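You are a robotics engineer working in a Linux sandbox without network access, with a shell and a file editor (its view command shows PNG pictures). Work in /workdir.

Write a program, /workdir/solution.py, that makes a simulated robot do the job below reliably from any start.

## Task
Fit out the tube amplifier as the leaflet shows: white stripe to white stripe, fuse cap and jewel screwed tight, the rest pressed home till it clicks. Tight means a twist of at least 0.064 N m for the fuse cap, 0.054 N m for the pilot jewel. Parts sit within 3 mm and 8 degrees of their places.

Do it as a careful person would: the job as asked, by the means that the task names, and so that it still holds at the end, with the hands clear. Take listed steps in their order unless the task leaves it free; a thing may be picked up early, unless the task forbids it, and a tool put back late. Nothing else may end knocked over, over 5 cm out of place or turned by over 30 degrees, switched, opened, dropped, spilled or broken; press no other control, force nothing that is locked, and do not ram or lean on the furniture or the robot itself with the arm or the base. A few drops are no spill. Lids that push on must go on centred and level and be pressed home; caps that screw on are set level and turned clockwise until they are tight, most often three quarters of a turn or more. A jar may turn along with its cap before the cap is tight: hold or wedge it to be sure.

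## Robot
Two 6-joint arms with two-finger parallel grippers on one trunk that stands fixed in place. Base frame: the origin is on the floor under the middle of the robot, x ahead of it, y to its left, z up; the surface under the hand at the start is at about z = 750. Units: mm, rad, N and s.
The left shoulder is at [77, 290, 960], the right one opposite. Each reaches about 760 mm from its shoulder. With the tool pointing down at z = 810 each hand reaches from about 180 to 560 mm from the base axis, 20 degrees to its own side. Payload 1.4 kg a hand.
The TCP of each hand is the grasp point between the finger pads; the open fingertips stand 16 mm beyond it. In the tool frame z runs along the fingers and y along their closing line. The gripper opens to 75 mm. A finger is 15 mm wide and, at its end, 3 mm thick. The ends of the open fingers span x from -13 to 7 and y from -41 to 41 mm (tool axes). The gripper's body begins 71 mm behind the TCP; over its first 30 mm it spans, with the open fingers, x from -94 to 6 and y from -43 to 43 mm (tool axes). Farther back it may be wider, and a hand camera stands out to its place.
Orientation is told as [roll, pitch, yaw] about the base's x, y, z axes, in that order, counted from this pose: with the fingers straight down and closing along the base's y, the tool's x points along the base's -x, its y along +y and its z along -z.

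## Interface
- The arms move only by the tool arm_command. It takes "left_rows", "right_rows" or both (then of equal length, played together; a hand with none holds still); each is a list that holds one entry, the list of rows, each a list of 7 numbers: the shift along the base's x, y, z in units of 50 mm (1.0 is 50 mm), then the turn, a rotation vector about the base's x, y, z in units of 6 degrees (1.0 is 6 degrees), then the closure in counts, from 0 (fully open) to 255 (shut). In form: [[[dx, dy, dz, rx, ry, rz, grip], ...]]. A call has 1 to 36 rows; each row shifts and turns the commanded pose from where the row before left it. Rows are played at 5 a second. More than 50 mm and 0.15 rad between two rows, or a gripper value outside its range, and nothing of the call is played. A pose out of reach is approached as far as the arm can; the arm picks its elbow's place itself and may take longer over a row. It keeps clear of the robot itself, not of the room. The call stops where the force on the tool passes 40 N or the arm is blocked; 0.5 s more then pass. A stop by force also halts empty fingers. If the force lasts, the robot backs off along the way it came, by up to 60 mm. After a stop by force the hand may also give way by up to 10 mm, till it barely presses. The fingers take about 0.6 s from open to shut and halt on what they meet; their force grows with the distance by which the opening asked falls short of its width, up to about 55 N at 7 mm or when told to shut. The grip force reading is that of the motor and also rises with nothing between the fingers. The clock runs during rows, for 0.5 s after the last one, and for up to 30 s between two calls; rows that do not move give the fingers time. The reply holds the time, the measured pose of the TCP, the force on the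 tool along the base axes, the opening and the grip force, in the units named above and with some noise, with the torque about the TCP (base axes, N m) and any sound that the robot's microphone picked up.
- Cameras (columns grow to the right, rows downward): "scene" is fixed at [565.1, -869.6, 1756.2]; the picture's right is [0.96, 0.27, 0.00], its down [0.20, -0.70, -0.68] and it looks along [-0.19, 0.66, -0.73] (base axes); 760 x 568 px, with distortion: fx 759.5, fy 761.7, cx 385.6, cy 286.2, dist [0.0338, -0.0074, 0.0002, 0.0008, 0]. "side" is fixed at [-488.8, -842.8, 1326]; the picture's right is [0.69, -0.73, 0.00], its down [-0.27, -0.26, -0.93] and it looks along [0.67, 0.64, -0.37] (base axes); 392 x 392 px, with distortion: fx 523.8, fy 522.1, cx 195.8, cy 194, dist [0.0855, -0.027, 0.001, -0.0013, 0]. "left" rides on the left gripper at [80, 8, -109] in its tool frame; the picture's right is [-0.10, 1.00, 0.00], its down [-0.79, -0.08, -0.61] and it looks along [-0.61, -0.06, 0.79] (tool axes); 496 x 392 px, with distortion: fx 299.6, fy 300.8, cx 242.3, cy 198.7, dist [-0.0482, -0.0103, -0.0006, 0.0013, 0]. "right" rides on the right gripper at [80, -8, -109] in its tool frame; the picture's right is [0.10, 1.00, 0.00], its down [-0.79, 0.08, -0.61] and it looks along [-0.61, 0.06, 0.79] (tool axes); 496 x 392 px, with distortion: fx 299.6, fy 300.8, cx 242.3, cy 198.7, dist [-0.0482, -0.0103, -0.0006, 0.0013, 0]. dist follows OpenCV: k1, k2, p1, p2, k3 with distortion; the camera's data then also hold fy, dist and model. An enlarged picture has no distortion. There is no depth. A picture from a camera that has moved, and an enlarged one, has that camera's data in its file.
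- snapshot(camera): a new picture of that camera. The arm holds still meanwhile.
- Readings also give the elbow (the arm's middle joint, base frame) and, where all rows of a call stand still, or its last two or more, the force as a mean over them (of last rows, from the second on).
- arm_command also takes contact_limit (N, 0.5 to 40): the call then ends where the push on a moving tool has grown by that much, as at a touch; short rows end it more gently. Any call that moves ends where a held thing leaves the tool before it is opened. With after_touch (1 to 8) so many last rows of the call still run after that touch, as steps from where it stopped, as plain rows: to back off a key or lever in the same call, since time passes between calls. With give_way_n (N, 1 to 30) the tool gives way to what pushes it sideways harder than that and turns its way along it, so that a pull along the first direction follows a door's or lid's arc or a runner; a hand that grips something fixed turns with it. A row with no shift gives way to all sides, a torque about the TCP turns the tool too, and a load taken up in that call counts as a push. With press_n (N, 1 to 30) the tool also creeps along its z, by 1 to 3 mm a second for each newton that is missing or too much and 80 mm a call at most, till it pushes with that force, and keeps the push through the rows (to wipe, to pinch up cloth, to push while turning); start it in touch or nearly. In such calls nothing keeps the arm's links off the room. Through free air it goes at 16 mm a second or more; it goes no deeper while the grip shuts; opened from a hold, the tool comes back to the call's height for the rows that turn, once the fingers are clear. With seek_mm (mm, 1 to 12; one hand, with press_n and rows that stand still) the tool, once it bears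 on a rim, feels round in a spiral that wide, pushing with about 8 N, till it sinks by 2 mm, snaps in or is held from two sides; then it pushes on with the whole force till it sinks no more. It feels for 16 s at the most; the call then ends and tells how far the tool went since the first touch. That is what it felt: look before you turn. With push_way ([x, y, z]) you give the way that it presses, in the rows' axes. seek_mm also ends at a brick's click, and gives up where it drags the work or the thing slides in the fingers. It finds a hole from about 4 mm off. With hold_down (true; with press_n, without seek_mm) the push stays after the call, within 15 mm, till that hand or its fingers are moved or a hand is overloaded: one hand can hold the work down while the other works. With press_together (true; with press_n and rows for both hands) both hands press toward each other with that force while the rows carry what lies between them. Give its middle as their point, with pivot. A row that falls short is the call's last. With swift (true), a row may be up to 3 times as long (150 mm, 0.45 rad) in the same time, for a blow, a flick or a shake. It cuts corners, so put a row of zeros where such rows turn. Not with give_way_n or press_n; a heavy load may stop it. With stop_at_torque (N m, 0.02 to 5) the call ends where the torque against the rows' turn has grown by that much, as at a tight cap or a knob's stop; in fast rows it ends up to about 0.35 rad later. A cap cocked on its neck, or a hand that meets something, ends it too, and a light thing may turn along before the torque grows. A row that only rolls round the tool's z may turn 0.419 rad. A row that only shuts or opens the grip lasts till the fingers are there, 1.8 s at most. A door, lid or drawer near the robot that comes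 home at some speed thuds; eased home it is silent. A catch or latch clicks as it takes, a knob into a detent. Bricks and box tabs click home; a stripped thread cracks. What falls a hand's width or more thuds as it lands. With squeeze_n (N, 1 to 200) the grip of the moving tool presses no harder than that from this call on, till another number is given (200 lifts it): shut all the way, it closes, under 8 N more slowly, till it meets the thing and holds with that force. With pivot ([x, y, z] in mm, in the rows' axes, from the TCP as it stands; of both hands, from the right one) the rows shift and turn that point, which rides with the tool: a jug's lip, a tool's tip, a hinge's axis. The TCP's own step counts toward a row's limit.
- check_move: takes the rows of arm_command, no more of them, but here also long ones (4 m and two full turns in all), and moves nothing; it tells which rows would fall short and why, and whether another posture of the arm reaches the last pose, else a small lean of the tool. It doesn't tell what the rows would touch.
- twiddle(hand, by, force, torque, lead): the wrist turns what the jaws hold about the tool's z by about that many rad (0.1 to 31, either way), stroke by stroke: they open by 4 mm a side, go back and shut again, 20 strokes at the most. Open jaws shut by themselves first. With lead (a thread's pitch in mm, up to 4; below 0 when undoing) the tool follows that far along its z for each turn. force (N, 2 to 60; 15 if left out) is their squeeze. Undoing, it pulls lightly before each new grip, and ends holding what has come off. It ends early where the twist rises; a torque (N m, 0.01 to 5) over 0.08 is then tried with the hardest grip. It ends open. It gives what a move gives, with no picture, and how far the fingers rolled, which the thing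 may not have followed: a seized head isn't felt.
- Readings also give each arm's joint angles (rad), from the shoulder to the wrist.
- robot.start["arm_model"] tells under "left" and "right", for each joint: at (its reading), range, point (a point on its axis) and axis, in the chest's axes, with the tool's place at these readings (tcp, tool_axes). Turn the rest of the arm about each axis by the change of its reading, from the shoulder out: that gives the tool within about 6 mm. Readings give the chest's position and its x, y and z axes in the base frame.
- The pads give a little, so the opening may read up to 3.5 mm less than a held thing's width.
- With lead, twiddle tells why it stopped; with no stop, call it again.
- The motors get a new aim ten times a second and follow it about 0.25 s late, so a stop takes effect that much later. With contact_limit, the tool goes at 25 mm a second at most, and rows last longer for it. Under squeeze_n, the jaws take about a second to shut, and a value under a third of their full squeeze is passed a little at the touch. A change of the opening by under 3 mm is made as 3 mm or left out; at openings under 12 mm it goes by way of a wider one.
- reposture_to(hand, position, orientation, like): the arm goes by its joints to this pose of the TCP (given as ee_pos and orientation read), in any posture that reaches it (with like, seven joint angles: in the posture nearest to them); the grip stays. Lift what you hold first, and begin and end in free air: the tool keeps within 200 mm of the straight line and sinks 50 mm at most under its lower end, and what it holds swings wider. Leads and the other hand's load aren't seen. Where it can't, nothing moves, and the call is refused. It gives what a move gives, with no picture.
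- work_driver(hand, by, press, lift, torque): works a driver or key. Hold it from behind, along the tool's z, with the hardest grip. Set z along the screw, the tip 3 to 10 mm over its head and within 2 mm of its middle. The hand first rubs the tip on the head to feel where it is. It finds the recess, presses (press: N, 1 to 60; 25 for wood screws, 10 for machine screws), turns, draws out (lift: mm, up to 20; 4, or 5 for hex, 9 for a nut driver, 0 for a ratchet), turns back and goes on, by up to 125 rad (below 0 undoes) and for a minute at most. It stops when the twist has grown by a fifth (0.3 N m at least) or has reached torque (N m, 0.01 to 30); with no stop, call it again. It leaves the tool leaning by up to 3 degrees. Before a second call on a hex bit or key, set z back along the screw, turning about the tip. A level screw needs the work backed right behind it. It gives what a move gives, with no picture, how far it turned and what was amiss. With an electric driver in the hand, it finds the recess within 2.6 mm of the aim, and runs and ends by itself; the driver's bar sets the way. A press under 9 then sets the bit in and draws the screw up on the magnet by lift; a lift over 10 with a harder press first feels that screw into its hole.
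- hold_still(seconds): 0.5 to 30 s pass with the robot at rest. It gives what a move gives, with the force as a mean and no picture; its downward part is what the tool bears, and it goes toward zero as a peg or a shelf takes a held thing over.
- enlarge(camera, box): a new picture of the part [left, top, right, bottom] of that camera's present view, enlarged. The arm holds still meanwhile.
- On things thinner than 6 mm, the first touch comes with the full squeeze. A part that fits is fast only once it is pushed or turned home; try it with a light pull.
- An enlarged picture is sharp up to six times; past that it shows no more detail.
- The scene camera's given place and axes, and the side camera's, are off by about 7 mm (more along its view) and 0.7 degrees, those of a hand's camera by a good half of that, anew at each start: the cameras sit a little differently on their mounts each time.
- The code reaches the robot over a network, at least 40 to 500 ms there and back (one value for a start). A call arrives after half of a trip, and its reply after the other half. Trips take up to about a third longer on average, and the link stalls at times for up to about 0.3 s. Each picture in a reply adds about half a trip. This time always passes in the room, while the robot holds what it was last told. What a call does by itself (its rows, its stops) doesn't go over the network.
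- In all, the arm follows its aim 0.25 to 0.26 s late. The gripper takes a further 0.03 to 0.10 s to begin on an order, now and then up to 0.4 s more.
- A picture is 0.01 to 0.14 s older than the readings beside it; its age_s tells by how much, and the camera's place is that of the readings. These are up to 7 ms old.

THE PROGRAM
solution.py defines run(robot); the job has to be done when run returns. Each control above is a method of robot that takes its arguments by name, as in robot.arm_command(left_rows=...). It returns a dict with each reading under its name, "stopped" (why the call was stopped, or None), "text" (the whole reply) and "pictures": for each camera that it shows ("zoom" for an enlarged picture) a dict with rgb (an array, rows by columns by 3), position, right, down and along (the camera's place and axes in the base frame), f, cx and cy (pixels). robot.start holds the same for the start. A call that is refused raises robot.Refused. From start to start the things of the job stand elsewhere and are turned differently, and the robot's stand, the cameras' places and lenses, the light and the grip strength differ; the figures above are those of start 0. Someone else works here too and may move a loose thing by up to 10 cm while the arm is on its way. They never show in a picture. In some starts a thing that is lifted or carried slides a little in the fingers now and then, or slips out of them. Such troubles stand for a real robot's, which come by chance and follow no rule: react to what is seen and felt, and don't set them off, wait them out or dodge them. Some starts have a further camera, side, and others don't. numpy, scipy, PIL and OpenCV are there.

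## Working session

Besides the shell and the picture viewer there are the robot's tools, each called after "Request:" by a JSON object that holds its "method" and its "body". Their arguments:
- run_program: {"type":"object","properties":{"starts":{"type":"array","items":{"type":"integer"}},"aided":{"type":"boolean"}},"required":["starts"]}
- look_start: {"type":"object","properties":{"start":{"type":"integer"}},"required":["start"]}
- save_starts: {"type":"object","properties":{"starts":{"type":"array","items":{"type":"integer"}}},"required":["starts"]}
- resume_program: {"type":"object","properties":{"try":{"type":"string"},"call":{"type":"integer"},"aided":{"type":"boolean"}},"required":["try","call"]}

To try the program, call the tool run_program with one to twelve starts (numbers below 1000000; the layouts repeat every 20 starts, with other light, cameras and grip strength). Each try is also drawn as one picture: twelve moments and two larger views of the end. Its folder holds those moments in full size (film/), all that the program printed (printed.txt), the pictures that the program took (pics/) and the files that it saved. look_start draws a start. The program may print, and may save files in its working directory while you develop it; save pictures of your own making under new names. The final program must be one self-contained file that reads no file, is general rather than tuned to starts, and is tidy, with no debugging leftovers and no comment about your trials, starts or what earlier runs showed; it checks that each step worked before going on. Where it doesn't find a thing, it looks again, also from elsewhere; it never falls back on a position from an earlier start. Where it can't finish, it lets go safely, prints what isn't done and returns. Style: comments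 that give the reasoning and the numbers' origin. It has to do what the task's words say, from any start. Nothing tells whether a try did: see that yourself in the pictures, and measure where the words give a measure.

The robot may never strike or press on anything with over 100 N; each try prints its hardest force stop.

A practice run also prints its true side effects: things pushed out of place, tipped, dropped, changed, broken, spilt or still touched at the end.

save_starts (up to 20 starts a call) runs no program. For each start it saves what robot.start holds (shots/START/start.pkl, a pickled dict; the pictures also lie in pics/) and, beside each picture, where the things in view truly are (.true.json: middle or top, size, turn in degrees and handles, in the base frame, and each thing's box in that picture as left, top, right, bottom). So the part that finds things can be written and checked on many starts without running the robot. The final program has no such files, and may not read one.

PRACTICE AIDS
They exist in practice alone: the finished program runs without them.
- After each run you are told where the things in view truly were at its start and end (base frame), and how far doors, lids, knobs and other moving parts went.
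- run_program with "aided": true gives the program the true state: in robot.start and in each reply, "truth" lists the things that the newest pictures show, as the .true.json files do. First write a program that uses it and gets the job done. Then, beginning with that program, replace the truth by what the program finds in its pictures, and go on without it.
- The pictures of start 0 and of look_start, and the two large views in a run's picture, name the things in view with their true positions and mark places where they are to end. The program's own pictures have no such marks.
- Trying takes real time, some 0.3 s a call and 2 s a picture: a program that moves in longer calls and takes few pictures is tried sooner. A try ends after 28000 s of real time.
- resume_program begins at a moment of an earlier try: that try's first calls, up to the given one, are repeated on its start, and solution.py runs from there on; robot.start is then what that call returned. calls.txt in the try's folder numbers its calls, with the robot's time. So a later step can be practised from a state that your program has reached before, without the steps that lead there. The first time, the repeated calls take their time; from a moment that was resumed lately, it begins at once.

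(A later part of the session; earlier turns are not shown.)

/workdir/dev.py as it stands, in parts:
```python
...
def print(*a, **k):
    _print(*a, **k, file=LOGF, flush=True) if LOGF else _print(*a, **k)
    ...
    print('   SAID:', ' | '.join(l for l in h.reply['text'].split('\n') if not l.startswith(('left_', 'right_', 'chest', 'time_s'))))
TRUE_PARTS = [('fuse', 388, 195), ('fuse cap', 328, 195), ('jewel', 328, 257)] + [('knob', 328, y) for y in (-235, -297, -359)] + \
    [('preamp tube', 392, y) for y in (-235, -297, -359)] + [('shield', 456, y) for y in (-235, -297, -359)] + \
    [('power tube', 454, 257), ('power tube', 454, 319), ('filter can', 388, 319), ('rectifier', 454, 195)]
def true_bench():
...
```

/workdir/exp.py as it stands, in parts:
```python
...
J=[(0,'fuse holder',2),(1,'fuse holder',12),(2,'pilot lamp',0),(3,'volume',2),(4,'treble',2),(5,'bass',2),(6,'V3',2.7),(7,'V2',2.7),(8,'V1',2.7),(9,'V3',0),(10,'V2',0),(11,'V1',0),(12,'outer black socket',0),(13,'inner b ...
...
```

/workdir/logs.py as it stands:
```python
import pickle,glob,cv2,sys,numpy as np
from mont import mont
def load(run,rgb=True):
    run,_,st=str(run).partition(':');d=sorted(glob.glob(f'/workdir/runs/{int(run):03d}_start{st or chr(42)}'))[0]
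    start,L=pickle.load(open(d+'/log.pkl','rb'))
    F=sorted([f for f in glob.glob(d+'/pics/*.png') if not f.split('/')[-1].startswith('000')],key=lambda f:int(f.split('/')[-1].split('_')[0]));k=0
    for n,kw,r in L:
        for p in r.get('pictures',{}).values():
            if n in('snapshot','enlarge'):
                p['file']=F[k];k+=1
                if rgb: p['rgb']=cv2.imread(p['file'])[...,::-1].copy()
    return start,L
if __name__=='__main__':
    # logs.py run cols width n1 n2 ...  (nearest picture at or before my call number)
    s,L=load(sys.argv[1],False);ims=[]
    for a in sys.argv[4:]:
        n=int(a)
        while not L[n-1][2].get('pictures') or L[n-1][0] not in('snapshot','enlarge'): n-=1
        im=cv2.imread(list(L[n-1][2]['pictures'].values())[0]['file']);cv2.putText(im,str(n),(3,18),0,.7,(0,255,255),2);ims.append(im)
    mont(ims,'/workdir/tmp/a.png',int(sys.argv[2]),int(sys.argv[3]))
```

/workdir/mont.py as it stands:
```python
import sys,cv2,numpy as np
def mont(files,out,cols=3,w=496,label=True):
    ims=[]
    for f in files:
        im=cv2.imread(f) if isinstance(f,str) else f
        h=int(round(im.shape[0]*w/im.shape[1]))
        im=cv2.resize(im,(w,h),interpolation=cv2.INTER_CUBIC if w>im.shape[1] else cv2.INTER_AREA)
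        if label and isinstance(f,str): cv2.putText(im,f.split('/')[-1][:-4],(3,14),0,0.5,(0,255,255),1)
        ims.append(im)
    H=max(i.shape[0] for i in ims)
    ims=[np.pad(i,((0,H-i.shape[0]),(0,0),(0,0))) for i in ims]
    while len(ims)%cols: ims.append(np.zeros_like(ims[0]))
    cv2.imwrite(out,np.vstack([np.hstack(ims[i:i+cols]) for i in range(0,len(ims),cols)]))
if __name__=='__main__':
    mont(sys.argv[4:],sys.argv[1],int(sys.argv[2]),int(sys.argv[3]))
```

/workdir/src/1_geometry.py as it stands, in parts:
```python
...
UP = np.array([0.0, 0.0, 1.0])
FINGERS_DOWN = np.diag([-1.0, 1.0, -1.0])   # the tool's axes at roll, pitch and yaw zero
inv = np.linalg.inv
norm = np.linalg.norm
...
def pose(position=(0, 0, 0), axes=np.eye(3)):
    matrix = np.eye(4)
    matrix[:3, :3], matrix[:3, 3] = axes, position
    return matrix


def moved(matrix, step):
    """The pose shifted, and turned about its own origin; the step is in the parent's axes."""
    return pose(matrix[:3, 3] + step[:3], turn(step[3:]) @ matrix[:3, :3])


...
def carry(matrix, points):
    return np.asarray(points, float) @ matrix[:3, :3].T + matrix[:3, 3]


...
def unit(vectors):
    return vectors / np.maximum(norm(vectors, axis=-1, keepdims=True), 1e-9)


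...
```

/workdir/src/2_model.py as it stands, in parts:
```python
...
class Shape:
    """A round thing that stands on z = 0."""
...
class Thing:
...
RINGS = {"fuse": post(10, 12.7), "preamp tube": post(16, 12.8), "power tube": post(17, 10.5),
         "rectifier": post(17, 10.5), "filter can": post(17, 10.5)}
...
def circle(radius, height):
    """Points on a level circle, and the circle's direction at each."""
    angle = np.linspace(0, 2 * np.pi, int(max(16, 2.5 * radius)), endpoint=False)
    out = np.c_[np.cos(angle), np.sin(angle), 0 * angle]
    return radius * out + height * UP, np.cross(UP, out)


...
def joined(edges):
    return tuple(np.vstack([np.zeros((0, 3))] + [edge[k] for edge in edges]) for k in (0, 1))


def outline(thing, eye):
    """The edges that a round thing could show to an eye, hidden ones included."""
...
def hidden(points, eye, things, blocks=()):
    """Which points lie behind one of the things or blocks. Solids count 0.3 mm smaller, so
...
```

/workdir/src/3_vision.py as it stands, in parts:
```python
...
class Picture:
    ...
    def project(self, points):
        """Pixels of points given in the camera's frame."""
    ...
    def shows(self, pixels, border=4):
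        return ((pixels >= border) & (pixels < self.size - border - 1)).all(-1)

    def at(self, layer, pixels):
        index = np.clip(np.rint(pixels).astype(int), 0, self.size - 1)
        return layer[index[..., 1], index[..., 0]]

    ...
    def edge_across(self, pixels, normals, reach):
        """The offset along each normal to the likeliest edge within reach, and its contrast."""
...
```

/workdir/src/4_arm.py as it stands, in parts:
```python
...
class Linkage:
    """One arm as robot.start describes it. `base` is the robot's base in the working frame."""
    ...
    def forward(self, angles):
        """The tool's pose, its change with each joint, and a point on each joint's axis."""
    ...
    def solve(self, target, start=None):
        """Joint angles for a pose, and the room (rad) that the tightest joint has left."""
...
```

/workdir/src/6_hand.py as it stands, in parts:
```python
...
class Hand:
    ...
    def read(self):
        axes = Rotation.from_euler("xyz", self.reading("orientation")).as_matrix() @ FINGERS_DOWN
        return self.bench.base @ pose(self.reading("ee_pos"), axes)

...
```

```bash
cd /workdir; cat > rz.py <<'E'
import glob,sys
exec(''.join(open(f).read() for f in sorted(glob.glob('src/*.py'))));exec(open('dev.py').read())
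from scipy.ndimage import maximum_filter,map_coordinates
def view(run,n):
    v=pickle.load(open(f'tmp/views_{run}.pkl','rb'))[n];P=[Picture(s) for s in v['shots']]
    for p,c in zip(P,v['cov']): p.covered=c
    return P,v['tool']@v['mount'],v
def peaks(run,n,xy,R,H,k=9):
    P,cam,v=view(run,n);p=P[1];C=inv(cam);e=cam[:2,3]-xy;a0=np.arctan2(e[1],e[0])
    rs=np.arange(2,R+1.5,.1);zs=np.arange(-1,H+1.5,.1);M=np.zeros((len(rs),len(zs)))
    A=a0+np.radians(np.linspace(-75,75,31))
    def S(r,z,a): return p.project(carry(C,np.stack(np.broadcast_arrays(xy[0]+r*np.cos(a),xy[1]+r*np.sin(a),z),-1)))
    for a in A:
        u=S(rs[:,None],zs[None],a);t=unit(S(rs[:,None],zs[None],a+.01)-u);nn=t[...,::-1]*(1,-1)*.7
        g=norm(cv2.remap(p.tone,(u+nn).astype(np.float32),None,cv2.INTER_LINEAR)-cv2.remap(p.tone,(u-nn).astype(np.float32),None,cv2.INTER_LINEAR),axis=-1)
        M+=np.minimum(g,1.2)*p.shows(u)/len(A)
    pk=np.argwhere((M==maximum_filter(M,(15,15))));pk=sorted(pk,key=lambda q:-M[tuple(q)])[:k]
    print(run,n,' '.join(f'({rs[i]:.1f},{zs[j]:.1f}:{M[i,j]:.2f})' for i,j in sorted(pk,key=lambda q:q[1])))
if __name__=='__main__':
  for name,run,ns,xy,R,H in [('knob','11:12',(25,32),(-64,-215),11,17),('preamp','11:12',(94,104),(0,-215),16,57),('shield','11:12',(165,169),(64,-215),15,63),('cap','11:10',(27,34),(-64,215),12,21),('cap','9',(97,),(-64,215),12,21),('jewel','11:11',(25,33),(-64,277),10,20),('jewel','9',(153,),(-64,277),10,20),('fuse','9',(40,48),(-4,215),10,32),('can','11:13',(97,104),(-4,339),18,80),('rect','11:13',(162,169),(62,215),20,100),('power','11:13',(27,),(62,277),17,92)]:
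    print(name)
    for n in ns: peaks(run,n,np.array(xy,float),R,H,7)
E
python3 rz.py; python3 logs.py 9 4 450 40 56 72 97 109 125 153 191
```

```text
knob
11:12 25 (9.6,-0.5:0.63) (10.5,0.8:0.56) (2.0,8.1:0.80) (2.0,10.4:0.45) (4.7,10.9:0.78) (10.7,16.9:0.59) (12.2,18.4:0.51)
11:12 32 (9.5,-0.4:0.66) (2.0,10.4:0.88) (3.6,11.6:0.81) (4.5,12.3:0.81) (2.0,12.4:0.71) (3.7,13.6:0.65) (11.0,17.3:0.63)
preamp
11:12 94 (11.3,12.3:1.20) (11.4,12.4:1.20) (11.4,12.5:1.20) (11.4,12.6:1.20) (9.1,13.7:1.20) (9.1,13.8:1.20) (9.2,13.9:1.20)
11:12 104 (11.3,12.4:1.20) (11.4,12.5:1.20) (11.4,12.6:1.20) (11.5,12.6:1.20) (11.4,12.7:1.20) (11.5,12.7:1.20) (11.5,12.8:1.20)
shield
11:12 165 (5.6,62.7:1.20) (5.7,62.8:1.20) (5.8,62.8:1.20) (5.7,62.9:1.20) (5.8,62.9:1.20) (5.7,63.0:1.20) (5.8,63.0:1.20)
11:12 169 (5.5,62.7:1.20) (5.6,62.7:1.20) (5.6,62.8:1.20) (5.7,62.8:1.20) (5.6,62.9:1.20) (5.7,62.9:1.20) (5.7,63.0:1.20)
cap
11:10 27 (11.7,0.6:0.99) (2.0,1.5:0.84) (2.0,4.8:0.82) (3.8,5.0:0.78) (3.4,7.5:0.74) (2.0,19.3:0.75) (12.0,21.2:0.76)
11:10 34 (11.5,-0.1:0.92) (11.8,0.7:0.92) (2.0,4.6:0.94) (3.5,7.1:0.84) (2.1,7.7:0.87) (2.6,8.5:0.86) (4.4,8.6:0.79)
cap
9 97 (11.5,-0.0:0.90) (11.8,0.9:0.90) (2.0,1.2:0.90) (2.5,2.2:0.89) (3.3,3.9:0.87) (2.0,4.6:0.87) (5.5,8.4:0.74)
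jewel
11:11 25 (2.0,3.3:1.03) (3.8,3.5:0.89) (4.8,5.4:0.91) (3.4,5.9:0.97) (4.7,8.2:0.97) (6.9,13.1:1.12) (9.3,14.0:1.06)
11:11 33 (9.4,0.1:1.12) (2.0,5.4:1.05) (6.2,11.8:1.04) (7.0,13.0:1.08) (7.4,14.0:1.05) (9.4,14.1:1.08) (8.4,15.5:1.02)
jewel
9 153 (2.2,3.1:1.02) (2.9,4.4:1.01) (3.3,5.2:1.01) (6.3,10.9:1.11) (6.8,12.6:1.15) (9.4,13.9:1.20) (8.4,15.3:1.00)
fuse
9 40 (9.8,12.4:1.20) (3.0,32.0:1.20) (3.1,32.0:1.20) (3.0,32.1:1.20) (3.1,32.1:1.20) (3.1,32.2:1.20) (3.2,32.2:1.20)
9 48 (9.8,12.4:1.20) (9.8,12.5:1.20) (9.9,12.5:1.20) (9.9,12.6:1.20) (10.0,12.6:1.20) (9.9,12.7:1.20) (10.0,12.7:1.20)
can
11:13 97 (17.3,9.6:1.20) (17.3,9.7:1.20) (17.3,9.8:1.20) (17.4,10.0:1.20) (17.4,27.5:1.20) (17.4,27.6:1.20) (17.4,27.7:1.20)
11:13 104 (17.4,9.9:1.20) (17.4,10.0:1.20) (17.3,27.3:1.20) (17.3,27.4:1.20) (17.3,27.5:1.20) (17.3,27.6:1.20) (17.3,27.7:1.20)
rect
11:13 162 (16.7,-1.0:1.09) (14.8,5.3:1.07) (14.9,6.2:1.08) (16.6,7.5:1.09) (15.8,8.5:1.09) (17.0,9.9:1.15) (11.3,78.7:1.13)
11:13 169 (17.0,-0.1:1.10) (15.3,6.3:1.12) (15.6,7.9:1.15) (17.1,10.0:1.14) (17.4,11.3:1.15) (2.0,81.0:1.18) (3.1,99.2:1.08)
power
11:13 27 (13.0,35.9:1.01) (12.0,70.5:1.07) (10.0,74.7:1.00) (11.2,75.8:1.03) (13.1,77.7:1.00) (2.0,79.6:1.03) (2.0,86.0:1.03)
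```

View /workdir/tmp/a.png

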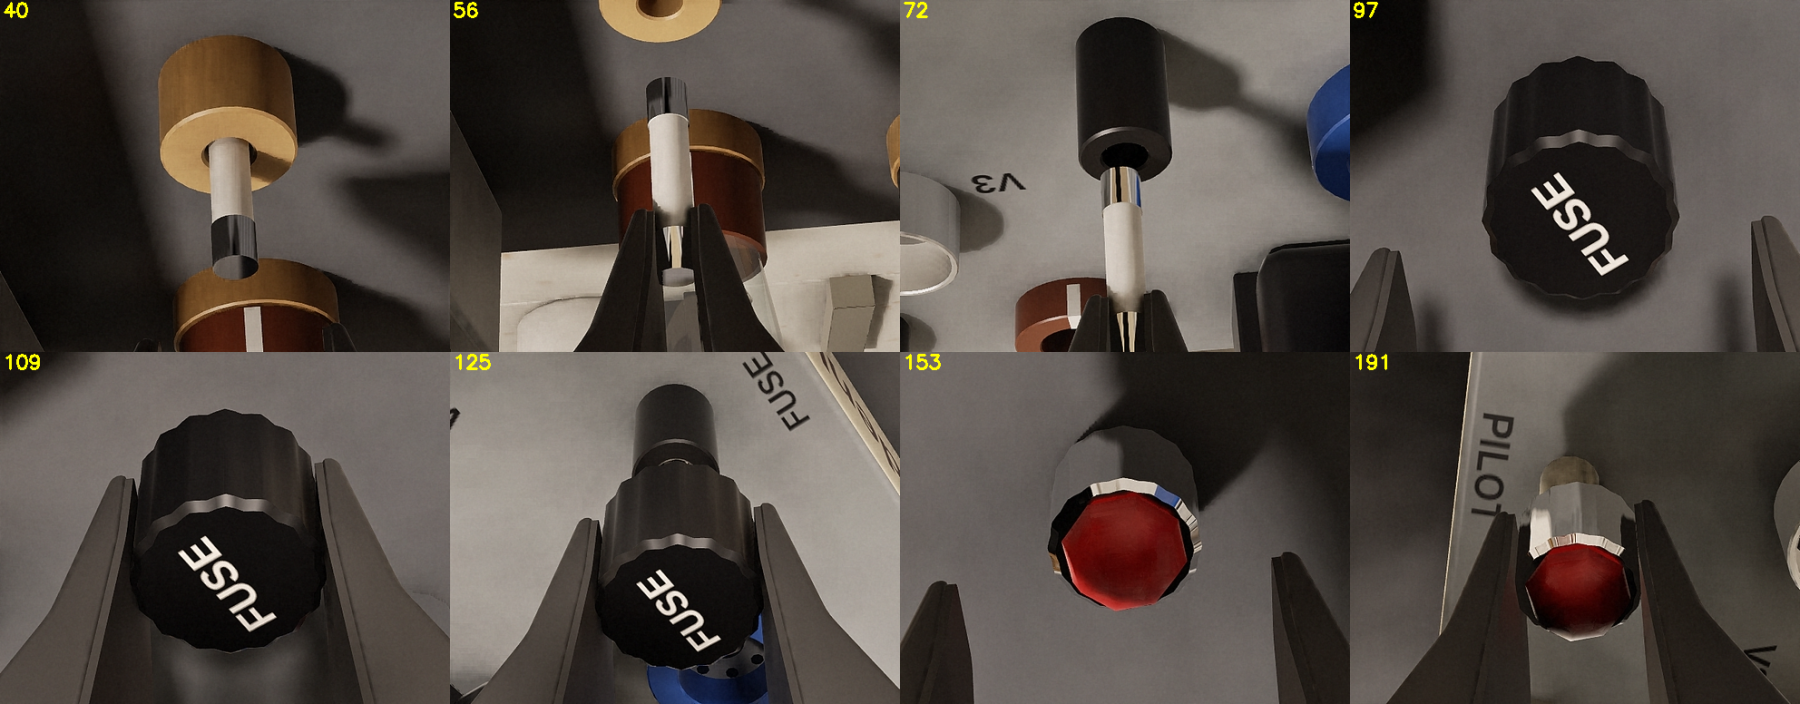

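```bash
cd /workdir; cat > shp.py <<'E'
from rz import *
from mont import mont
# name: rims, walls, drums, views [(run, n, xy, gripped_at or None)]
S={
'fuse':([(3.15,0),(3.1,6.5),(3.1,25.5),(3.15,32)],[(3.15,0,6.5),(2.95,7,25),(3.15,25.5,32)],[(3.1,0,32)],(-4,215),[('9',40,0),('9',48,0),('9',56,52),('9',69,52)]),
'fuse cap':([(11.55,0),(11.6,20),(10.7,21)],[(11.8,0,20)],[(11.5,0,20),(10.7,0,21)],(-64,215),[('9',97,0),('11:10',27,0),('11:10',34,0),('9',109,105),('11:10',43,39),('11:10',58,39)]),
'jewel':([(9.3,0),(9.35,14),(8.4,15.2)],[(9.4,0,14)],[(9.2,0,14),(8.3,0,15),(6,15,18)],(-64,277),[('9',153,0),('11:11',25,0),('11:11',33,0),('9',168,164),('11:11',42,38),('11:11',59,38)]),
'knob':([(10.5,0),(10.5,16),(9.7,17)],[(10.7,0,16)],[(10.4,0,16),(9.7,0,17)],(-64,-215),[('11:12',25,0),('11:12',32,0),('11:12',43,39),('11:12',59,39)]),
'preamp tube':([(10.9,5),(9.1,13.7),(9.1,36)],[(10.9,6,45)],[(6,14,35)],(0,-215),[('11:12',94,0),('11:12',104,0),('11:12',112,108),('11:12',123,108),('11:12',130,108)]),
'shield':([(14.6,0),(14.6,62),(13.6,63),(5.7,63)],[(14.65,0,62)],[(14.6,0,62),(13.6,0,63)],(64,-215),[('11:12',165,0),('11:12',169,0),('11:12',177,173),('11:12',185,173)]),
'power tube':([(16,10),(16,28),(13,35.9),(12.5,70.5)],[(16,10,28)],[(15.9,10,28),(7,36,70)],(62,277),[('11:13',27,0),('11:13',43,39),('11:13',53,39),('11:13',60,39)]),
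'rectifier':([(16,10),(16,28),(13,36),(12,78)],[(16,10,28)],[(15.9,10,28),(7,36,77)],(62,215),[('11:13',162,0),('11:13',169,0),('11:13',177,173),('11:13',188,173)]),
'filter can':([(17.3,10),(17.4,27.5),(17.4,75),(15.7,80)],[(17.3,10,27),(17.5,28,77)],[(17.3,10,78),(15.7,10,80)],(-4,339),[('11:13',97,0),('11:13',104,0),('11:13',112,108),('11:13',128,108)]),
}
def run(name):
    rims,walls,drums,xy,V=S[name];rims=np.array(rims,float);walls=np.array(walls,float);W=[]
    for r,n,g in V:
        P,cam,v=view(r,n);T=pose((*xy,0))
        if g: T=v['tool']@inv(view(r,g)[2]['tool'])@T
        W.append((P[1],inv(cam)@T,g,[Thing(RINGS[name],np.eye(4))] if name in RINGS and not g else []))
    x=np.zeros(2*len(rims)+len(walls)+6*len(W));nr=2*len(rims)+len(walls)
    sd=np.r_[np.full(nr,1.5),np.concatenate([np.r_[[.4]*3,[.015]*3] if w[2] else np.r_[[.12]*3,[.003]*3] for w in W])]
    def pts(x,k):
        p,T,g,ring=W[k];sh=Shape(drums,(rims+x[:2*len(rims)].reshape(-1,2)).tolist(),[(w[0]+d,w[1],w[2]) for w,d in zip(walls,x[2*len(rims):nr])])
        T=T@moved(np.eye(4),x[nr+6*k:nr+6*k+6]);eye=inv(T)[:3,3];E=[]
        for (r,z),r0 in zip(sh.rims,rims): a,b=circle(r0[0]*2,0);E.append((a*r/r0[0]/2+z*UP,b))
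        E.append(outline(Thing(Shape(drums,[],sh.walls),np.eye(4)),eye));a,b=joined(E)
        return a,p.project(carry(T,a)),p.project(carry(T,a+.1*b)),eye
    ims=[]
    for reach in (9,7,6,5,4,3,3,2.5,2.5):
        H=np.diag(1/sd**2);b=-x/sd**2;ims=[];info=np.zeros(len(x))
        for k,(p,T,g,ring) in enumerate(W):
            a,u,u2,eye=pts(x,k);ok=~hidden(a,eye,[Thing(Shape([(r-.2,f+.2,t-.2) for r,f,t in drums],[]),np.eye(4))]+ring)&p.shows(u)&(p.at(p.covered,u)==0)
            nn=unit(u2-u)[:,::-1]*(1,-1);off,con=p.edge_across(u,nn,reach);J=np.zeros((len(u),len(x)))
            for i in list(range(nr))+list(range(nr+6*k,nr+6*k+6)):
                d=np.zeros(len(x));d[i]=1e-3;J[:,i]=((pts(x+d,k)[1]-u)*nn).sum(1)/1e-3
            w=ok*np.clip((con-.25)/.6,0,1)/(1+(off/(.3*reach))**2)/4
            H+=J.T@(w[:,None]*J);b+=J.T@(w*off)
            im=np.clip(255*(p.rgb[...,::-1]/255)**.7,0,255).astype(np.uint8).copy()
            for q,gd in zip(u[ok],((con>.35)&(abs(off)<1))[ok]): cv2.circle(im,tuple(np.rint(q*16).astype(int)),14,(0,255,0) if gd else (0,0,255),-1,cv2.LINE_AA,4)
            ims.append(im)
        x=x+np.linalg.solve(H,b)
    s=np.sqrt(np.diag(inv(H)))
    print(name,'rims',np.round(rims+x[:2*len(rims)].reshape(-1,2),2).tolist(),'walls',np.round(walls[:,0]+x[2*len(rims):nr],2),'sd',s[:nr])
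    print('   poses',[np.round(x[nr+6*k:nr+6*k+3],1).tolist() for k in range(len(W))])
    return [ims[0],ims[-2],ims[-1]]
if __name__=='__main__':
    ims=sum([run(n) for n in (sys.argv[1:] or S)],[]);mont(ims,'tmp/a.png',3 if len(ims)<10 else 6,496 if len(ims)<10 else 330)
E
python3 shp.py
```

```text
fuse rims [[3.14, 0.34], [3.17, 6.87], [3.13, 25.6], [3.17, 32.18]] walls [3.07 2.94 3.14] sd [0.11 0.27 0.1  0.25 0.1  0.15 0.07 0.12 0.13 0.05 0.1 ]
   poses [[0.0, 0.0, 0.0], [-0.0, -0.0, -0.0], [0.0, -0.4, 0.1], [0.0, -0.5, 0.1]]
fuse cap rims [[11.74, 0.57], [11.66, 20.25], [10.72, 21.47]] walls [11.79] sd [0.05 0.2  0.03 0.14 0.03 0.14 0.04]
   poses [[-0.0, 0.0, 0.0], [0.0, 0.0, 0.0], [-0.1, 0.0, 0.0], [-0.3, 0.2, -0.1], [-0.8, 0.5, -0.0], [-0.8, 0.5, -0.1]]
jewel rims [[9.49, 0.24], [9.28, 13.82], [8.33, 15.2]] walls [9.53] sd [0.07 0.22 0.03 0.14 0.03 0.13 0.06]
   poses [[0.0, 0.0, -0.0], [0.1, 0.0, -0.0], [0.1, 0.0, 0.0], [0.3, -0.0, 0.2], [0.3, 0.0, 0.1], [0.3, 0.1, 0.0]]
knob rims [[10.64, 0.67], [10.64, 16.93], [10.48, 17.01]] walls [10.69] sd [0.09 0.17 0.05 0.11 0.05 0.11 0.08]
   poses [[-0.1, 0.1, -0.0], [-0.0, 0.1, 0.0], [0.1, -0.3, 0.1], [0.1, -0.3, 0.1]]
preamp tube rims [[10.43, 5.7], [9.26, 13.83], [9.32, 36.5]] walls [10.91] sd [0.08 0.21 0.05 0.15 0.07 0.15 0.04]
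   poses [[0.0, 0.0, 0.0], [-0.0, 0.0, -0.0], [0.0, -0.1, 0.1], [0.2, -0.1, 0.1], [0.0, -0.2, 0.1]]
shield rims [[14.82, -0.14], [14.72, 62.28], [13.63, 63.23], [6.01, 63.25]] walls [14.74] sd [0.06 0.24 0.05 0.13 0.05 0.13 0.05 0.13 0.04]
   poses [[0.0, 0.0, -0.0], [0.0, 0.0, -0.0], [-0.5, -0.3, 0.3], [-0.3, -0.3, -0.0]]
power tube rims [[16.12, 10.0], [15.97, 27.86], [12.77, 35.22], [11.99, 70.82]] walls [16.03] sd [0.07 0.24 0.06 0.22 0.07 0.22 0.12 0.23 0.06]
   poses [[0.1, 0.1, -0.1], [0.2, 0.1, 0.3], [0.3, -0.1, 0.2], [0.3, -0.0, 0.1]]
rectifier rims [[15.97, 10.09], [15.98, 27.96], [11.93, 37.41], [11.84, 79.91]] walls [15.93] sd [0.08 0.28 0.05 0.19 0.06 0.19 0.09 0.2  0.07]
   poses [[0.1, 0.1, -0.0], [0.1, 0.0, 0.0], [0.1, -0.3, 0.2], [-0.0, -0.3, 0.2]]
filter can rims [[17.43, 10.12], [17.58, 28.15], [17.75, 76.94], [15.95, 79.96]] walls [17.39 17.68] sd [0.06 0.21 0.06 0.21 0.07 0.18 0.06 0.17 0.06 0.05]
   poses [[0.0, 0.0, 0.0], [0.0, 0.0, 0.0], [-0.1, 0.1, 0.0], [-0.1, 0.1, -0.1]]
```

View /workdir/tmp/a.png

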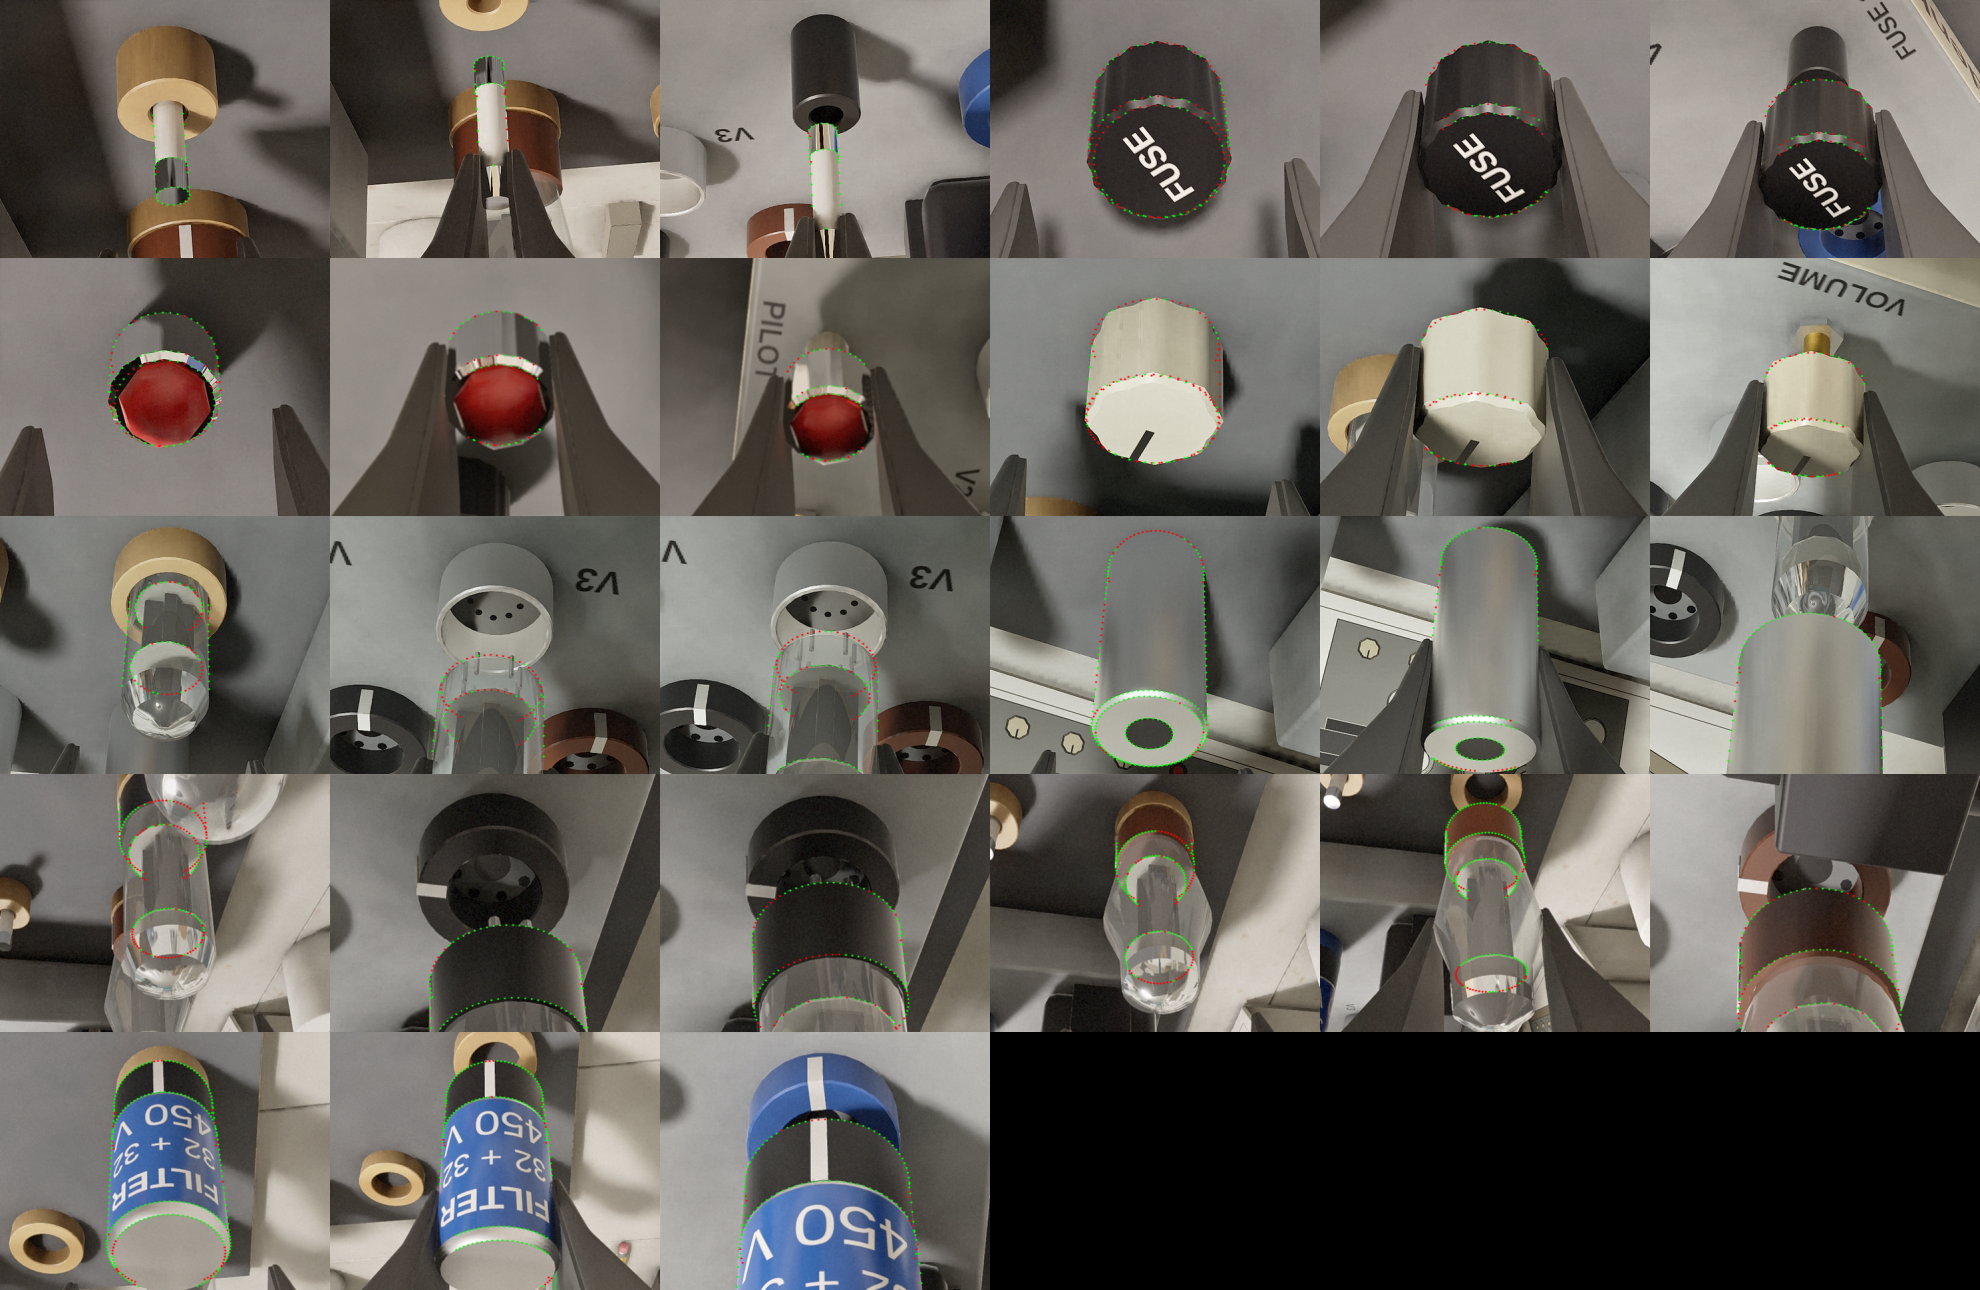

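```bash
cd /workdir; python3 stiff2.py | grep -v "off deg" | cut -c1-230 | sed 's/  */ /g'
```

```text
12:0 right kp [70.57 59.21 89.42 -6.15 5.37 9. ] res [0.32 0.81 0.44 0.46 0.09 0.06] range [2.99 5.28 3.79 1.83 0.54 0.69]
12:1 left kp [69.72 50.27 85.94 -7.07 9.13 9.5 ] res [0.26 0.99 0.67 0.57 0.09 0.09] range [2.32 5.11 4.97 1.99 0.81 0.92]
24 [0. 0. 0. 0. 0. 0.] F [0.9, 0.9, 2.2] [-0.12, 0.01, -0.06] tau [-0.49 -0.99 -0.67 -0.17 0.12 -0.05] d [0. 0. 0. 0. 0. 0.]
25 [-0.2 0. 0. 0. 0. 0. ] F [3.1, -3.5, 0.7] [0.3, 0.17, 0.07] tau [ 0.12 -0.58 -1.5 -0.82 0.05 0.12] d [-0.41 0.65 -0.84 -0.88 0.66 -0.43]
26 [0.4 0. 0. 0. 0. 0. ] F [-4.8, 2.1, 0.9] [-0.06, -0.3, 0.07] tau [ 0.67 0.03 1.23 0.91 -0.11 -0.02] d [ 0.47 -0.55 0.85 0.84 -0.32 0.57]
27 [0. 0. 0. 0. 0. 0.] F [-4.8, 2.2, 0.6] [-0.06, -0.3, 0.12] tau [ 0.59 0.16 1.33 0.94 -0.09 0.02] d [ 0.47 -0.55 0.85 0.84 -0.32 0.57]
29 [-0.2 0. 0. 0. 0. 0. ] F [2.7, -3.0, 1.9] [0.45, 0.26, 0.09] tau [ 0.07 -0.83 -1.42 -0.55 0.12 0.08] d [-0.08 0.3 -0.55 0.55 -0.12 -0.05]
30 [ 0. -0.2 0. 0. 0. 0. ] F [-2.1, 5.6, 1.2] [-0.61, 0.0, -0.13] tau [-1.03 -0.19 1.15 0.84 -0.01 -0.17] d [-0.77 -0.56 0.92 0.43 -0.25 -0.68]
31 [0. 0.4 0. 0. 0. 0. ] F [1.5, -6.2, 0.7] [0.97, 0.17, 0.25] tau [ 1.29 -0.22 -1.29 -0.53 0.04 0.17] d [ 0.74 0.64 -0.9 -0.46 0.19 0.82]
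32 [0. 0. 0. 0. 0. 0.] F [3.0, -6.5, 0.3] [0.8, 0.14, 0.21] tau [ 0.99 -0.37 -1.78 -0.97 0.07 0.21] d [ 0.74 0.64 -0.9 -0.46 0.19 0.82]
34 [ 0. -0.2 0. 0. 0. 0. ] F [-1.5, 0.9, -1.0] [-0.05, -0.03, -0.03] tau [ 0.19 0.59 0.81 0.4 -0.09 -0.06] d [-0.07 -0.41 0.84 -1.04 -0.03 -0.11]
35 [ 0. 0. -0.24 0. 0. 0. ] F [-1.5, 0.3, 4.6] [0.26, 0.15, 0.11] tau [ 0.24 -1.45 -0.48 0.41 0. 0.01] d [-0.09 -1.47 -0.24 1.09 -0.04 -0.13]
36 [0. 0. 0. 0. 0. 0.] F [-1.3, 0.5, 5.1] [0.24, 0.1, 0.06] tau [ 0.16 -1.71 -0.67 0.34 0.06 -0.04] d [-0.09 -1.47 -0.24 1.09 -0.04 -0.13]
38 [0. 0. 0.48 0. 0. 0. ] F [-2.4, 2.8, -7.4] [-0.1, -0.12, -0.11] tau [-0.07 3.4 3.1 1.02 0.01 -0.22] d [ 0.05 0.94 1.37 -2.41 0.06 -0.09]
39 [0. 0. 0. 0. 0. 0.] F [-3.4, 1.8, -7.0] [-0.1, -0.11, -0.11] tau [ 0.54 3.25 3.02 1.02 -0.23 -0.17] d [ 0.04 0.95 1.35 -2.4 0.06 -0.1 ]
41 [ 0. 0. -0.24 0. 0. 0. ] F [-1.0, 1.0, -0.2] [0.12, 0.03, 0.02] tau [-0.04 0.38 0.66 0.45 0.08 -0.07] d [-0.02 -0.12 0.23 -0.28 -0.01 -0.06]
42 [0. 0. 0. 0. 0. 0.] F [-0.4, 0.7, -0.9] [0.05, 0.0, -0.01] tau [-0.1 0.51 0.55 0.26 0.07 -0.06] d [-0. -0.09 0.17 -0.21 0.04 -0.03]
44 [ 0. 0. 0. -0.57 0. 0. ] F [0.2, -4.3, 2.0] [1.15, 0.03, 0.23] tau [ 1.09 -0.44 -0.83 -0.03 0.35 -0. ] d [ 0.73 0.56 -0.99 1.18 2.23 0.05]
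45 [0. 0. 0. 1.15 0. 0. ] F [-1.6, 4.5, -0.5] [-1.08, 0.05, -0.16] tau [-0.8 0.07 0.9 0.34 -0.46 -0. ] d [-0.76 -0.32 0.62 -0.74 -2.39 0.23]
46 [0. 0. 0. 0. 0. 0.] F [-1.4, 4.7, -0.5] [-1.0, 0.02, -0.09] tau [-0.99 0.11 0.94 0.37 -0.32 0.03] d [-0.76 -0.32 0.62 -0.74 -2.39 0.23]
48 [ 0. 0. 0. -0.57 0. 0. ] F [1.7, -2.3, -2.1] [0.19, 0.0, 0.07] tau [ 0.16 0.63 -0.3 -0.47 0.05 0.1 ] d [ 0.07 0.36 -0.7 0.79 0.15 0.5 ]
49 [ 0. 0. 0. 0. -0.57 0. ] F [-0.7, -0.5, -0.3] [0.36, -0.02, 0.24] tau [0.13 0.38 0.37 0.29 0.19 0.1 ] d [-0.08 0.14 -0.19 0.38 -0.11 0.68]
50 [0. 0. 0. 0. 1.15 0. ] F [-2.6, 2.2, -1.8] [-0.13, -0.27, -0.07] tau [ 0.13 0.92 1.36 0.6 0.04 -0.14] d [ 0.23 -0.41 0.9 -1.08 1.05 0.17]
51 [0. 0. 0. 0. 0. 0.] F [-2.0, 1.8, -1.3] [-0.01, -0.3, -0.02] tau [ 0.03 0.67 1.05 0.47 0.18 -0.11] d [ 0.22 -0.43 0.93 -1.1 1.04 0.16]
53 [ 0. 0. 0. 0. -0.57 0. ] F [-1.8, 1.7, 1.1] [-0.03, 0.19, -0.09] tau [ 0.08 -0. 0.7 0.68 -0.16 -0.14] d [-0. 0.49 -0.74 0.74 -0.26 0.07]
54 [ 0. 0. 0. 0. 0. -0.57] F [0.1, -2.4, 0.6] [0.43, 0.16, 0.47] tau [ 0.27 -0.07 -0.35 -0.03 0.04 0.41] d [-0.05 0.33 -0.55 0.83 0.48 2.4 ]
55 [0. 0. 0. 0. 0. 1.15] F [-1.0, 1.7, -1.7] [-0.01, 0.06, -0.47] tau [ 0.22 1. 1.15 0.56 -0.09 -0.52] d [-0.06 0.08 -0.06 -0.41 -0.59 -2.88]
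56 [0. 0. 0. 0. 0. 0.] F [-1.3, 1.3, -0.9] [-0.13, 0.01, -0.48] tau [ 0.45 0.54 0.8 0.4 -0.22 -0.47] d [-0.07 0.1 -0.07 -0.42 -0.59 -2.89]
58 [ 0. 0. 0. 0. 0. -0.57] F [3.4, -2.5, 2.2] [0.19, 0.08, 0.02] tau [-0.23 -1.29 -1.86 -0.91 0.18 0.08] d [ 0.07 0.22 -0.35 0.34 0.38 0.37]
12:2 right kp [89.79 56.71 93.73 -8.22 5.11 11. ] res [0.23 0.88 0.49 0.5 0.1 0.06] range [2.88 5.1 4.64 1.87 0.51 0.93]
12:3 left kp [ 61.87 54.61 101.12 -9.68 6.85 9.81] res [0.29 0.9 0.47 0.61 0.1 0.08] range [2.23 5.22 5.18 2.18 0.58 0.76]
```

```bash
cd /workdir; cat > stiff3.py <<'E'
import glob,sys
exec(''.join(open(f).read() for f in sorted(glob.glob('src/*.py'))));exec(open('dev.py').read())
from scipy.optimize import least_squares
def P(r,h): return pose(r[h+'_ee_pos'],Rotation.from_euler('xyz',r[h+'_orientation']).as_matrix()@FINGERS_DOWN)
DATA=[]
for run in ('12:0','12:1','12:2','12:3'):
    s,L,out=pickle.load(open(f'tmp/relook_{run}.pkl','rb'));h=list(out)[0];K=Linkage(s,h,np.eye(4))
    i0=[i for i,l in enumerate(L) if l[1].get('squeeze_n')][0];cmd=P(L[i0][2],h);W=[];D=[]
    for i in range(i0,len(L)):
        n,kw,r=L[i]
        if h+'_rows' not in kw: continue
        rows=np.array(kw[h+'_rows'][0])
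        if rows[0,6]<255: break
        rows=rows.sum(0);cmd=moved(cmd,np.r_[rows[:3]*50,np.radians(rows[3:6]*6)]);q=np.array(r[h+'_joint angles'])[K.joints]
        J=K.forward(q)[1].copy();J[:3]/=1000;W.append(np.r_[r[h+'_force'],r[h+'_wrist_torque']])
        D.append(K.solve(P(r,h),q)[0]-K.solve(cmd,q)[0])
    W=np.array(W);D=np.array(D);DATA.append((J,W-W.mean(0),D-D.mean(0)))
print(J,K.forward(q)[2]-K.forward(q)[0][:3,3])
sc=np.array([1,1,1,10,10,10])
def m_exact(J,t,p): return np.linalg.solve(J.T,t.T).T
def m_damp(J,t,p): return np.linalg.solve(J@J.T+np.diag(np.r_[[p[0]**2]*3,[p[1]**2]*3]),J@t.T).T
def m_two(J,t,p):
    F=np.linalg.lstsq(J[:3].T,t.T,rcond=None)[0];T=np.linalg.lstsq(J[3:].T,t.T-p[0]*J[:3].T@F,rcond=None)[0];return np.r_[F,T].T
def m_three(J,t,p):
    F=np.linalg.solve(J[:3,:3].T,t.T[:3]);T=np.linalg.solve(J[3:,3:].T,t.T[3:]-p[0]*J[:3,3:].T@F);return np.r_[F,T].T
for m in (m_exact,m_damp,m_two,m_three):
    f=lambda x:np.concatenate([((m(J,D*x[:6],x[6:])-W)*sc).ravel() for J,W,D in DATA])
    r=least_squares(f,[80,80,80,10,10,10,.1,.1]);print(m.__name__,r.x,r.fun.reshape(-1,6).std(0)/sc)
J,W,D=DATA[1];print(np.linalg.lstsq(D,W,rcond=None)[0].T, (W-D@np.linalg.lstsq(D,W,rcond=None)[0]).std(0));print(inv(J.T)*[80,80,80,10,10,10])
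E
python3 stiff3.py
```

```text
[[-0.3  -0.1  -0.25 -0.17  0.12  0.  ]
 [-0.32  0.09  0.24  0.17  0.12 -0.04]
 [-0.   -0.42 -0.27 -0.04  0.01  0.  ]
 [ 0.    0.7   0.7   0.7   0.69 -0.36]
 [ 0.    0.72  0.72  0.72 -0.67  0.01]
 [-1.    0.    0.    0.    0.27  0.93]] [[-322.26  297.45   92.44]
 [-307.91  283.51  133.34]
 [-197.87  176.72  348.22]
 [ -33.63   17.31  242.17]
 [   8.2   -23.21  181.76]
 [  -6.3     2.99  138.08]]
m_exact [68.65 25.07 17.88  2.99  8.09  8.3   0.1   0.1 ] [1.61 1.68 1.97 0.18 0.18 0.05]
m_damp [101.04  70.26  81.91   8.65  17.98  15.35   0.08   0.74] [1.3  1.23 1.56 0.19 0.17 0.09]
m_two [ 86.49  42.38 148.46  31.3    7.97  16.09   1.19   0.1 ] [1.19 1.4  1.72 0.2  0.19 0.1 ]
m_three [97.92 45.99 39.89  2.31 10.5   8.25  0.66  0.1 ] [1.39 1.45 2.63 0.19 0.15 0.06]
[[ -89.36   -0.5  -175.04  -56.36   21.15   16.06]
 [-139.79   11.12  206.1    63.39  -24.43  -33.61]
 [ -22.44 -150.39 -118.93   37.98    6.78    9.65]
 [  28.17   -1.33  -19.61   -2.7    11.45    1.11]
 [  -8.65   -0.1   -12.14   -2.02   -1.2     0.31]
 [   0.89   -1.68   -3.88    0.46    2.62    9.15]] [1.08 0.94 1.   0.15 0.07 0.06]
[[-131.59  194.69 -321.     12.24   -4.57  -16.2 ]
 [-138.59 -196.87  329.91  -20.37   -4.81  -17.06]
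 [  -0.   -132.72 -131.2    32.99   -0.      0.  ]
 [  23.7    43.56  -80.18   11.65    7.79    0.85]
 [ -22.5    44.12  -84.27   12.09   -7.4    -0.81]
 [   3.29    5.45  -10.69    2.9     2.89   10.25]]
```

```bash
cd /workdir; python3 - <<'E'
import pickle,glob,re,collections
C=collections.Counter();K=set();ex={}
for f in glob.glob('runs/*/log.pkl'):
    s,L=pickle.load(open(f,'rb'))
    for n,kw,r in L:
        K|=set(r)
        for l in r['text'].split('\n'):
            if not l.startswith(('left_','right_','chest','time_s')): k=re.sub(r'-?[\d.]+','#',l)[:200];C[k]+=1
        if 'heard' in r['text']: ex=r
for k,v in C.most_common(): print(v,k)
print(K);print({k:v for k,v in ex.items() if k not in('text','pictures') and not k.startswith(('left','right'))})
print(s['arm_model']['left']['range'])
E
```

```text
Traceback (most recent call last):
  File "<stdin>", line 4, in <module>
ValueError: too many values to unpack (expected 2)
```

```bash
cd /workdir; python3 - <<'E'
import pickle,glob,re,collections
C=collections.Counter();K=set();ex={}
for f in glob.glob('runs/*/log.pkl'):
    try: s,L=pickle.load(open(f,'rb'))
    except Exception: continue
    for n,kw,r in L:
        K|=set(r)
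        for l in r['text'].split('\n'):
            if not l.startswith(('left_','right_','chest','time_s')): k=re.sub(r'-?[\d.]+','#',l)[:200];C[k]+=1
        if 'heard' in r['text']: ex=r
for k,v in C.most_common(): print(v,k)
print(K);print({k:v for k,v in ex.items() if k not in('text','pictures') and not k.startswith(('left','right'))})
print(s['arm_model']['left']['range'])
E
```

```text
1072 left joints allow a turn about the tool's z of: [#, #]
318 taken
304 right joints allow a turn about the tool's z of: [#, #]
225 # times; it has an f, cx and cy of its own
6 heard: snap
4 fingers rolled: #
4 strokes: #
2 stopped in row # (left hand): the torque grew by the amount asked; the commanded pose is now the measured one
2 stopped: the arm has no room for the strokes
1 stopped: the grip shut on nothing
{'2.22 times; it has an f, cx and cy of its own', '2.33 times; it has an f, cx and cy of its own', '2.64 times; it has an f, cx and cy of its own', 'left_wrist_torque', 'left_force', '2.34 times; it has an f, cx and cy of its own', '3.88 times; it has an f, cx and cy of its own', '3.01 times; it has an f, cx and cy of its own', '5.04 times; it has an f, cx and cy of its own', '1.76 times; it has an f, cx and cy of its own', '4.14 times; it has an f, cx and cy of its own', '3.33 times; it has an f, cx and cy of its own', '3.91 times; it has an f, cx and cy of its own', 'right_gripper_force', '4.73 times; it has an f, cx and cy of its own', '4.56 times; it has an f, cx and cy of its own', '3.65 times; it has an f, cx and cy of its own', 'left_ee_pos', 'strokes', '3.31 times; it has an f, cx and cy of its own', '3.87 times; it has an f, cx and cy of its own', '2.84 times; it has an f, cx and cy of its own', 'right_wrist_torque', '2.31 times; it has an f, cx and cy of its own',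 '1.95 times; it has an f, cx and cy of its own', 'heard', '3.46 times; it has an f, cx and cy of its own', 'stopped in row 3 (left hand)', '2.82 times; it has an f, cx and cy of its own', 'left_elbow', 'left_mean force', '2.97 times; it has an f, cx and cy of its own', 'left_gripper_force', '2.86 times; it has an f, cx and cy of its own', '2.69 times; it has an f, cx and cy of its own', 'real', '4.36 times; it has an f, cx and cy of its own', 'left_joint angles', '4.88 times; it has an f, cx and cy of its own', '3.66 times; it has an f, cx and cy of its own', '3.55 times; it has an f, cx and cy of its own', '3.69 times; it has an f, cx and cy of its own', '3.99 times; it has an f, cx and cy of its own', '1.97 times; it has an f, cx and cy of its own', '3.68 times; it has an f, cx and cy of its own', 'time_s', '2.68 times; it has an f, cx and cy of its own', '3.48 times; it has an f, cx and cy of its own', 'left_orientation', '3.92 times; it has an f, cx and cy of its own', 'right_ee_pos', '2.99 times; it has an f, cx and cy of its own', '3.25 times; it has an f, cx and cy of its own', 'taken', '1.74 times; it has an f, cx and cy of its own', 'right_mean force', 'chest position', '3.19 times; it has an f, cx and cy of its own', '3.62 times; it has an f, cx and cy of its own', 'right_opening', '2.66 times; it has an f, cx and cy of its own', '4.41 times; it has an f, cx and cy of its own', '2.06 times; it has an f, cx and cy of its own', '3.63 times; it has an f, cx and cy of its own', '4.21 times; it has an f, cx and cy of its own', '3.78 times; it has an f, cx and cy of its own', 'right_joint angles', '2.05 times; it has an f, cx and cy of its own', '3.75 times; it has an f, cx and cy of its own', '2.62 times; it has an f, cx and cy of its own', '3.89 times; it has an f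, cx and cy of its own', '3.72 times; it has an f, cx and cy of its own', '1.96 times; it has an f, cx and cy of its own', '3.76 times; it has an f, cx and cy of its own', "right joints allow a turn about the tool's z of", 'pictures', '3.37 times; it has an f, cx and cy of its own', '2.80 times; it has an f, cx and cy of its own', '2.47 times; it has an f, cx and cy of its own', 'right_force', '4.89 times; it has an f, cx and cy of its own', '3.16 times; it has an f, cx and cy of its own', '4.22 times; it has an f, cx and cy of its own', '4.78 times; it has an f, cx and cy of its own', '3.02 times; it has an f, cx and cy of its own', 'text', "left joints allow a turn about the tool's z of", '2.28 times; it has an f, cx and cy of its own', '2.95 times; it has an f, cx and cy of its own', '3.56 times; it has an f, cx and cy of its own', '2.37 times; it has an f, cx and cy of its own', '2.10 times; it has an f, cx and cy of its own', '3.11 times; it has an f, cx and cy of its own', '3.79 times; it has an f, cx and cy of its own', '3.80 times; it has an f, cx and cy of its own', '3.21 times; it has an f, cx and cy of its own', '3.59 times; it has an f, cx and cy of its own', '1.54 times; it has an f, cx and cy of its own', 'right_orientation', '4.85 times; it has an f, cx and cy of its own', 'right_elbow', 'stopped', '2.77 times; it has an f, cx and cy of its own', '4.17 times; it has an f, cx and cy of its own', '2.32 times; it has an f, cx and cy of its own', '2.93 times; it has an f, cx and cy of its own', '4.01 times; it has an f, cx and cy of its own', '3.28 times; it has an f, cx and cy of its own', 'fingers rolled', '3.84 times; it has an f, cx and cy of its own', '1.75 times; it has an f, cx and cy of its own', '3.49 times; it has an f, cx and cy of its own', '3.40 times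; it has an f, cx and cy of its own', '5.03 times; it has an f, cx and cy of its own', 'stopped in row 16 (left hand)', '3.06 times; it has an f, cx and cy of its own', '1.88 times; it has an f, cx and cy of its own', '2.70 times; it has an f, cx and cy of its own', '2.81 times; it has an f, cx and cy of its own', '2.63 times; it has an f, cx and cy of its own', 'chest axes', '3.94 times; it has an f, cx and cy of its own', '4.42 times; it has an f, cx and cy of its own', 'left_opening', '4.35 times; it has an f, cx and cy of its own', '4.91 times; it has an f, cx and cy of its own', '4.26 times; it has an f, cx and cy of its own'}
{'stopped': None, 'time_s': 303.7, 'chest position': [-0.3, 0.0, 959.9], 'chest axes': [[1.0, 0.0, 0.0003], [0.0, 1.0, 0.0001], [-0.0003, -0.0001, 1.0]], 'heard': 'snap', 'real': 4.331521034240723}
[[-2.58309, 3.01942], [-1.53589, 2.05949], [0.0, 0.0], [0.03491, 3.05433], [-1.53589, 1.53589], [0.03491, 3.10669], [-2.05949, 2.05949]]
```

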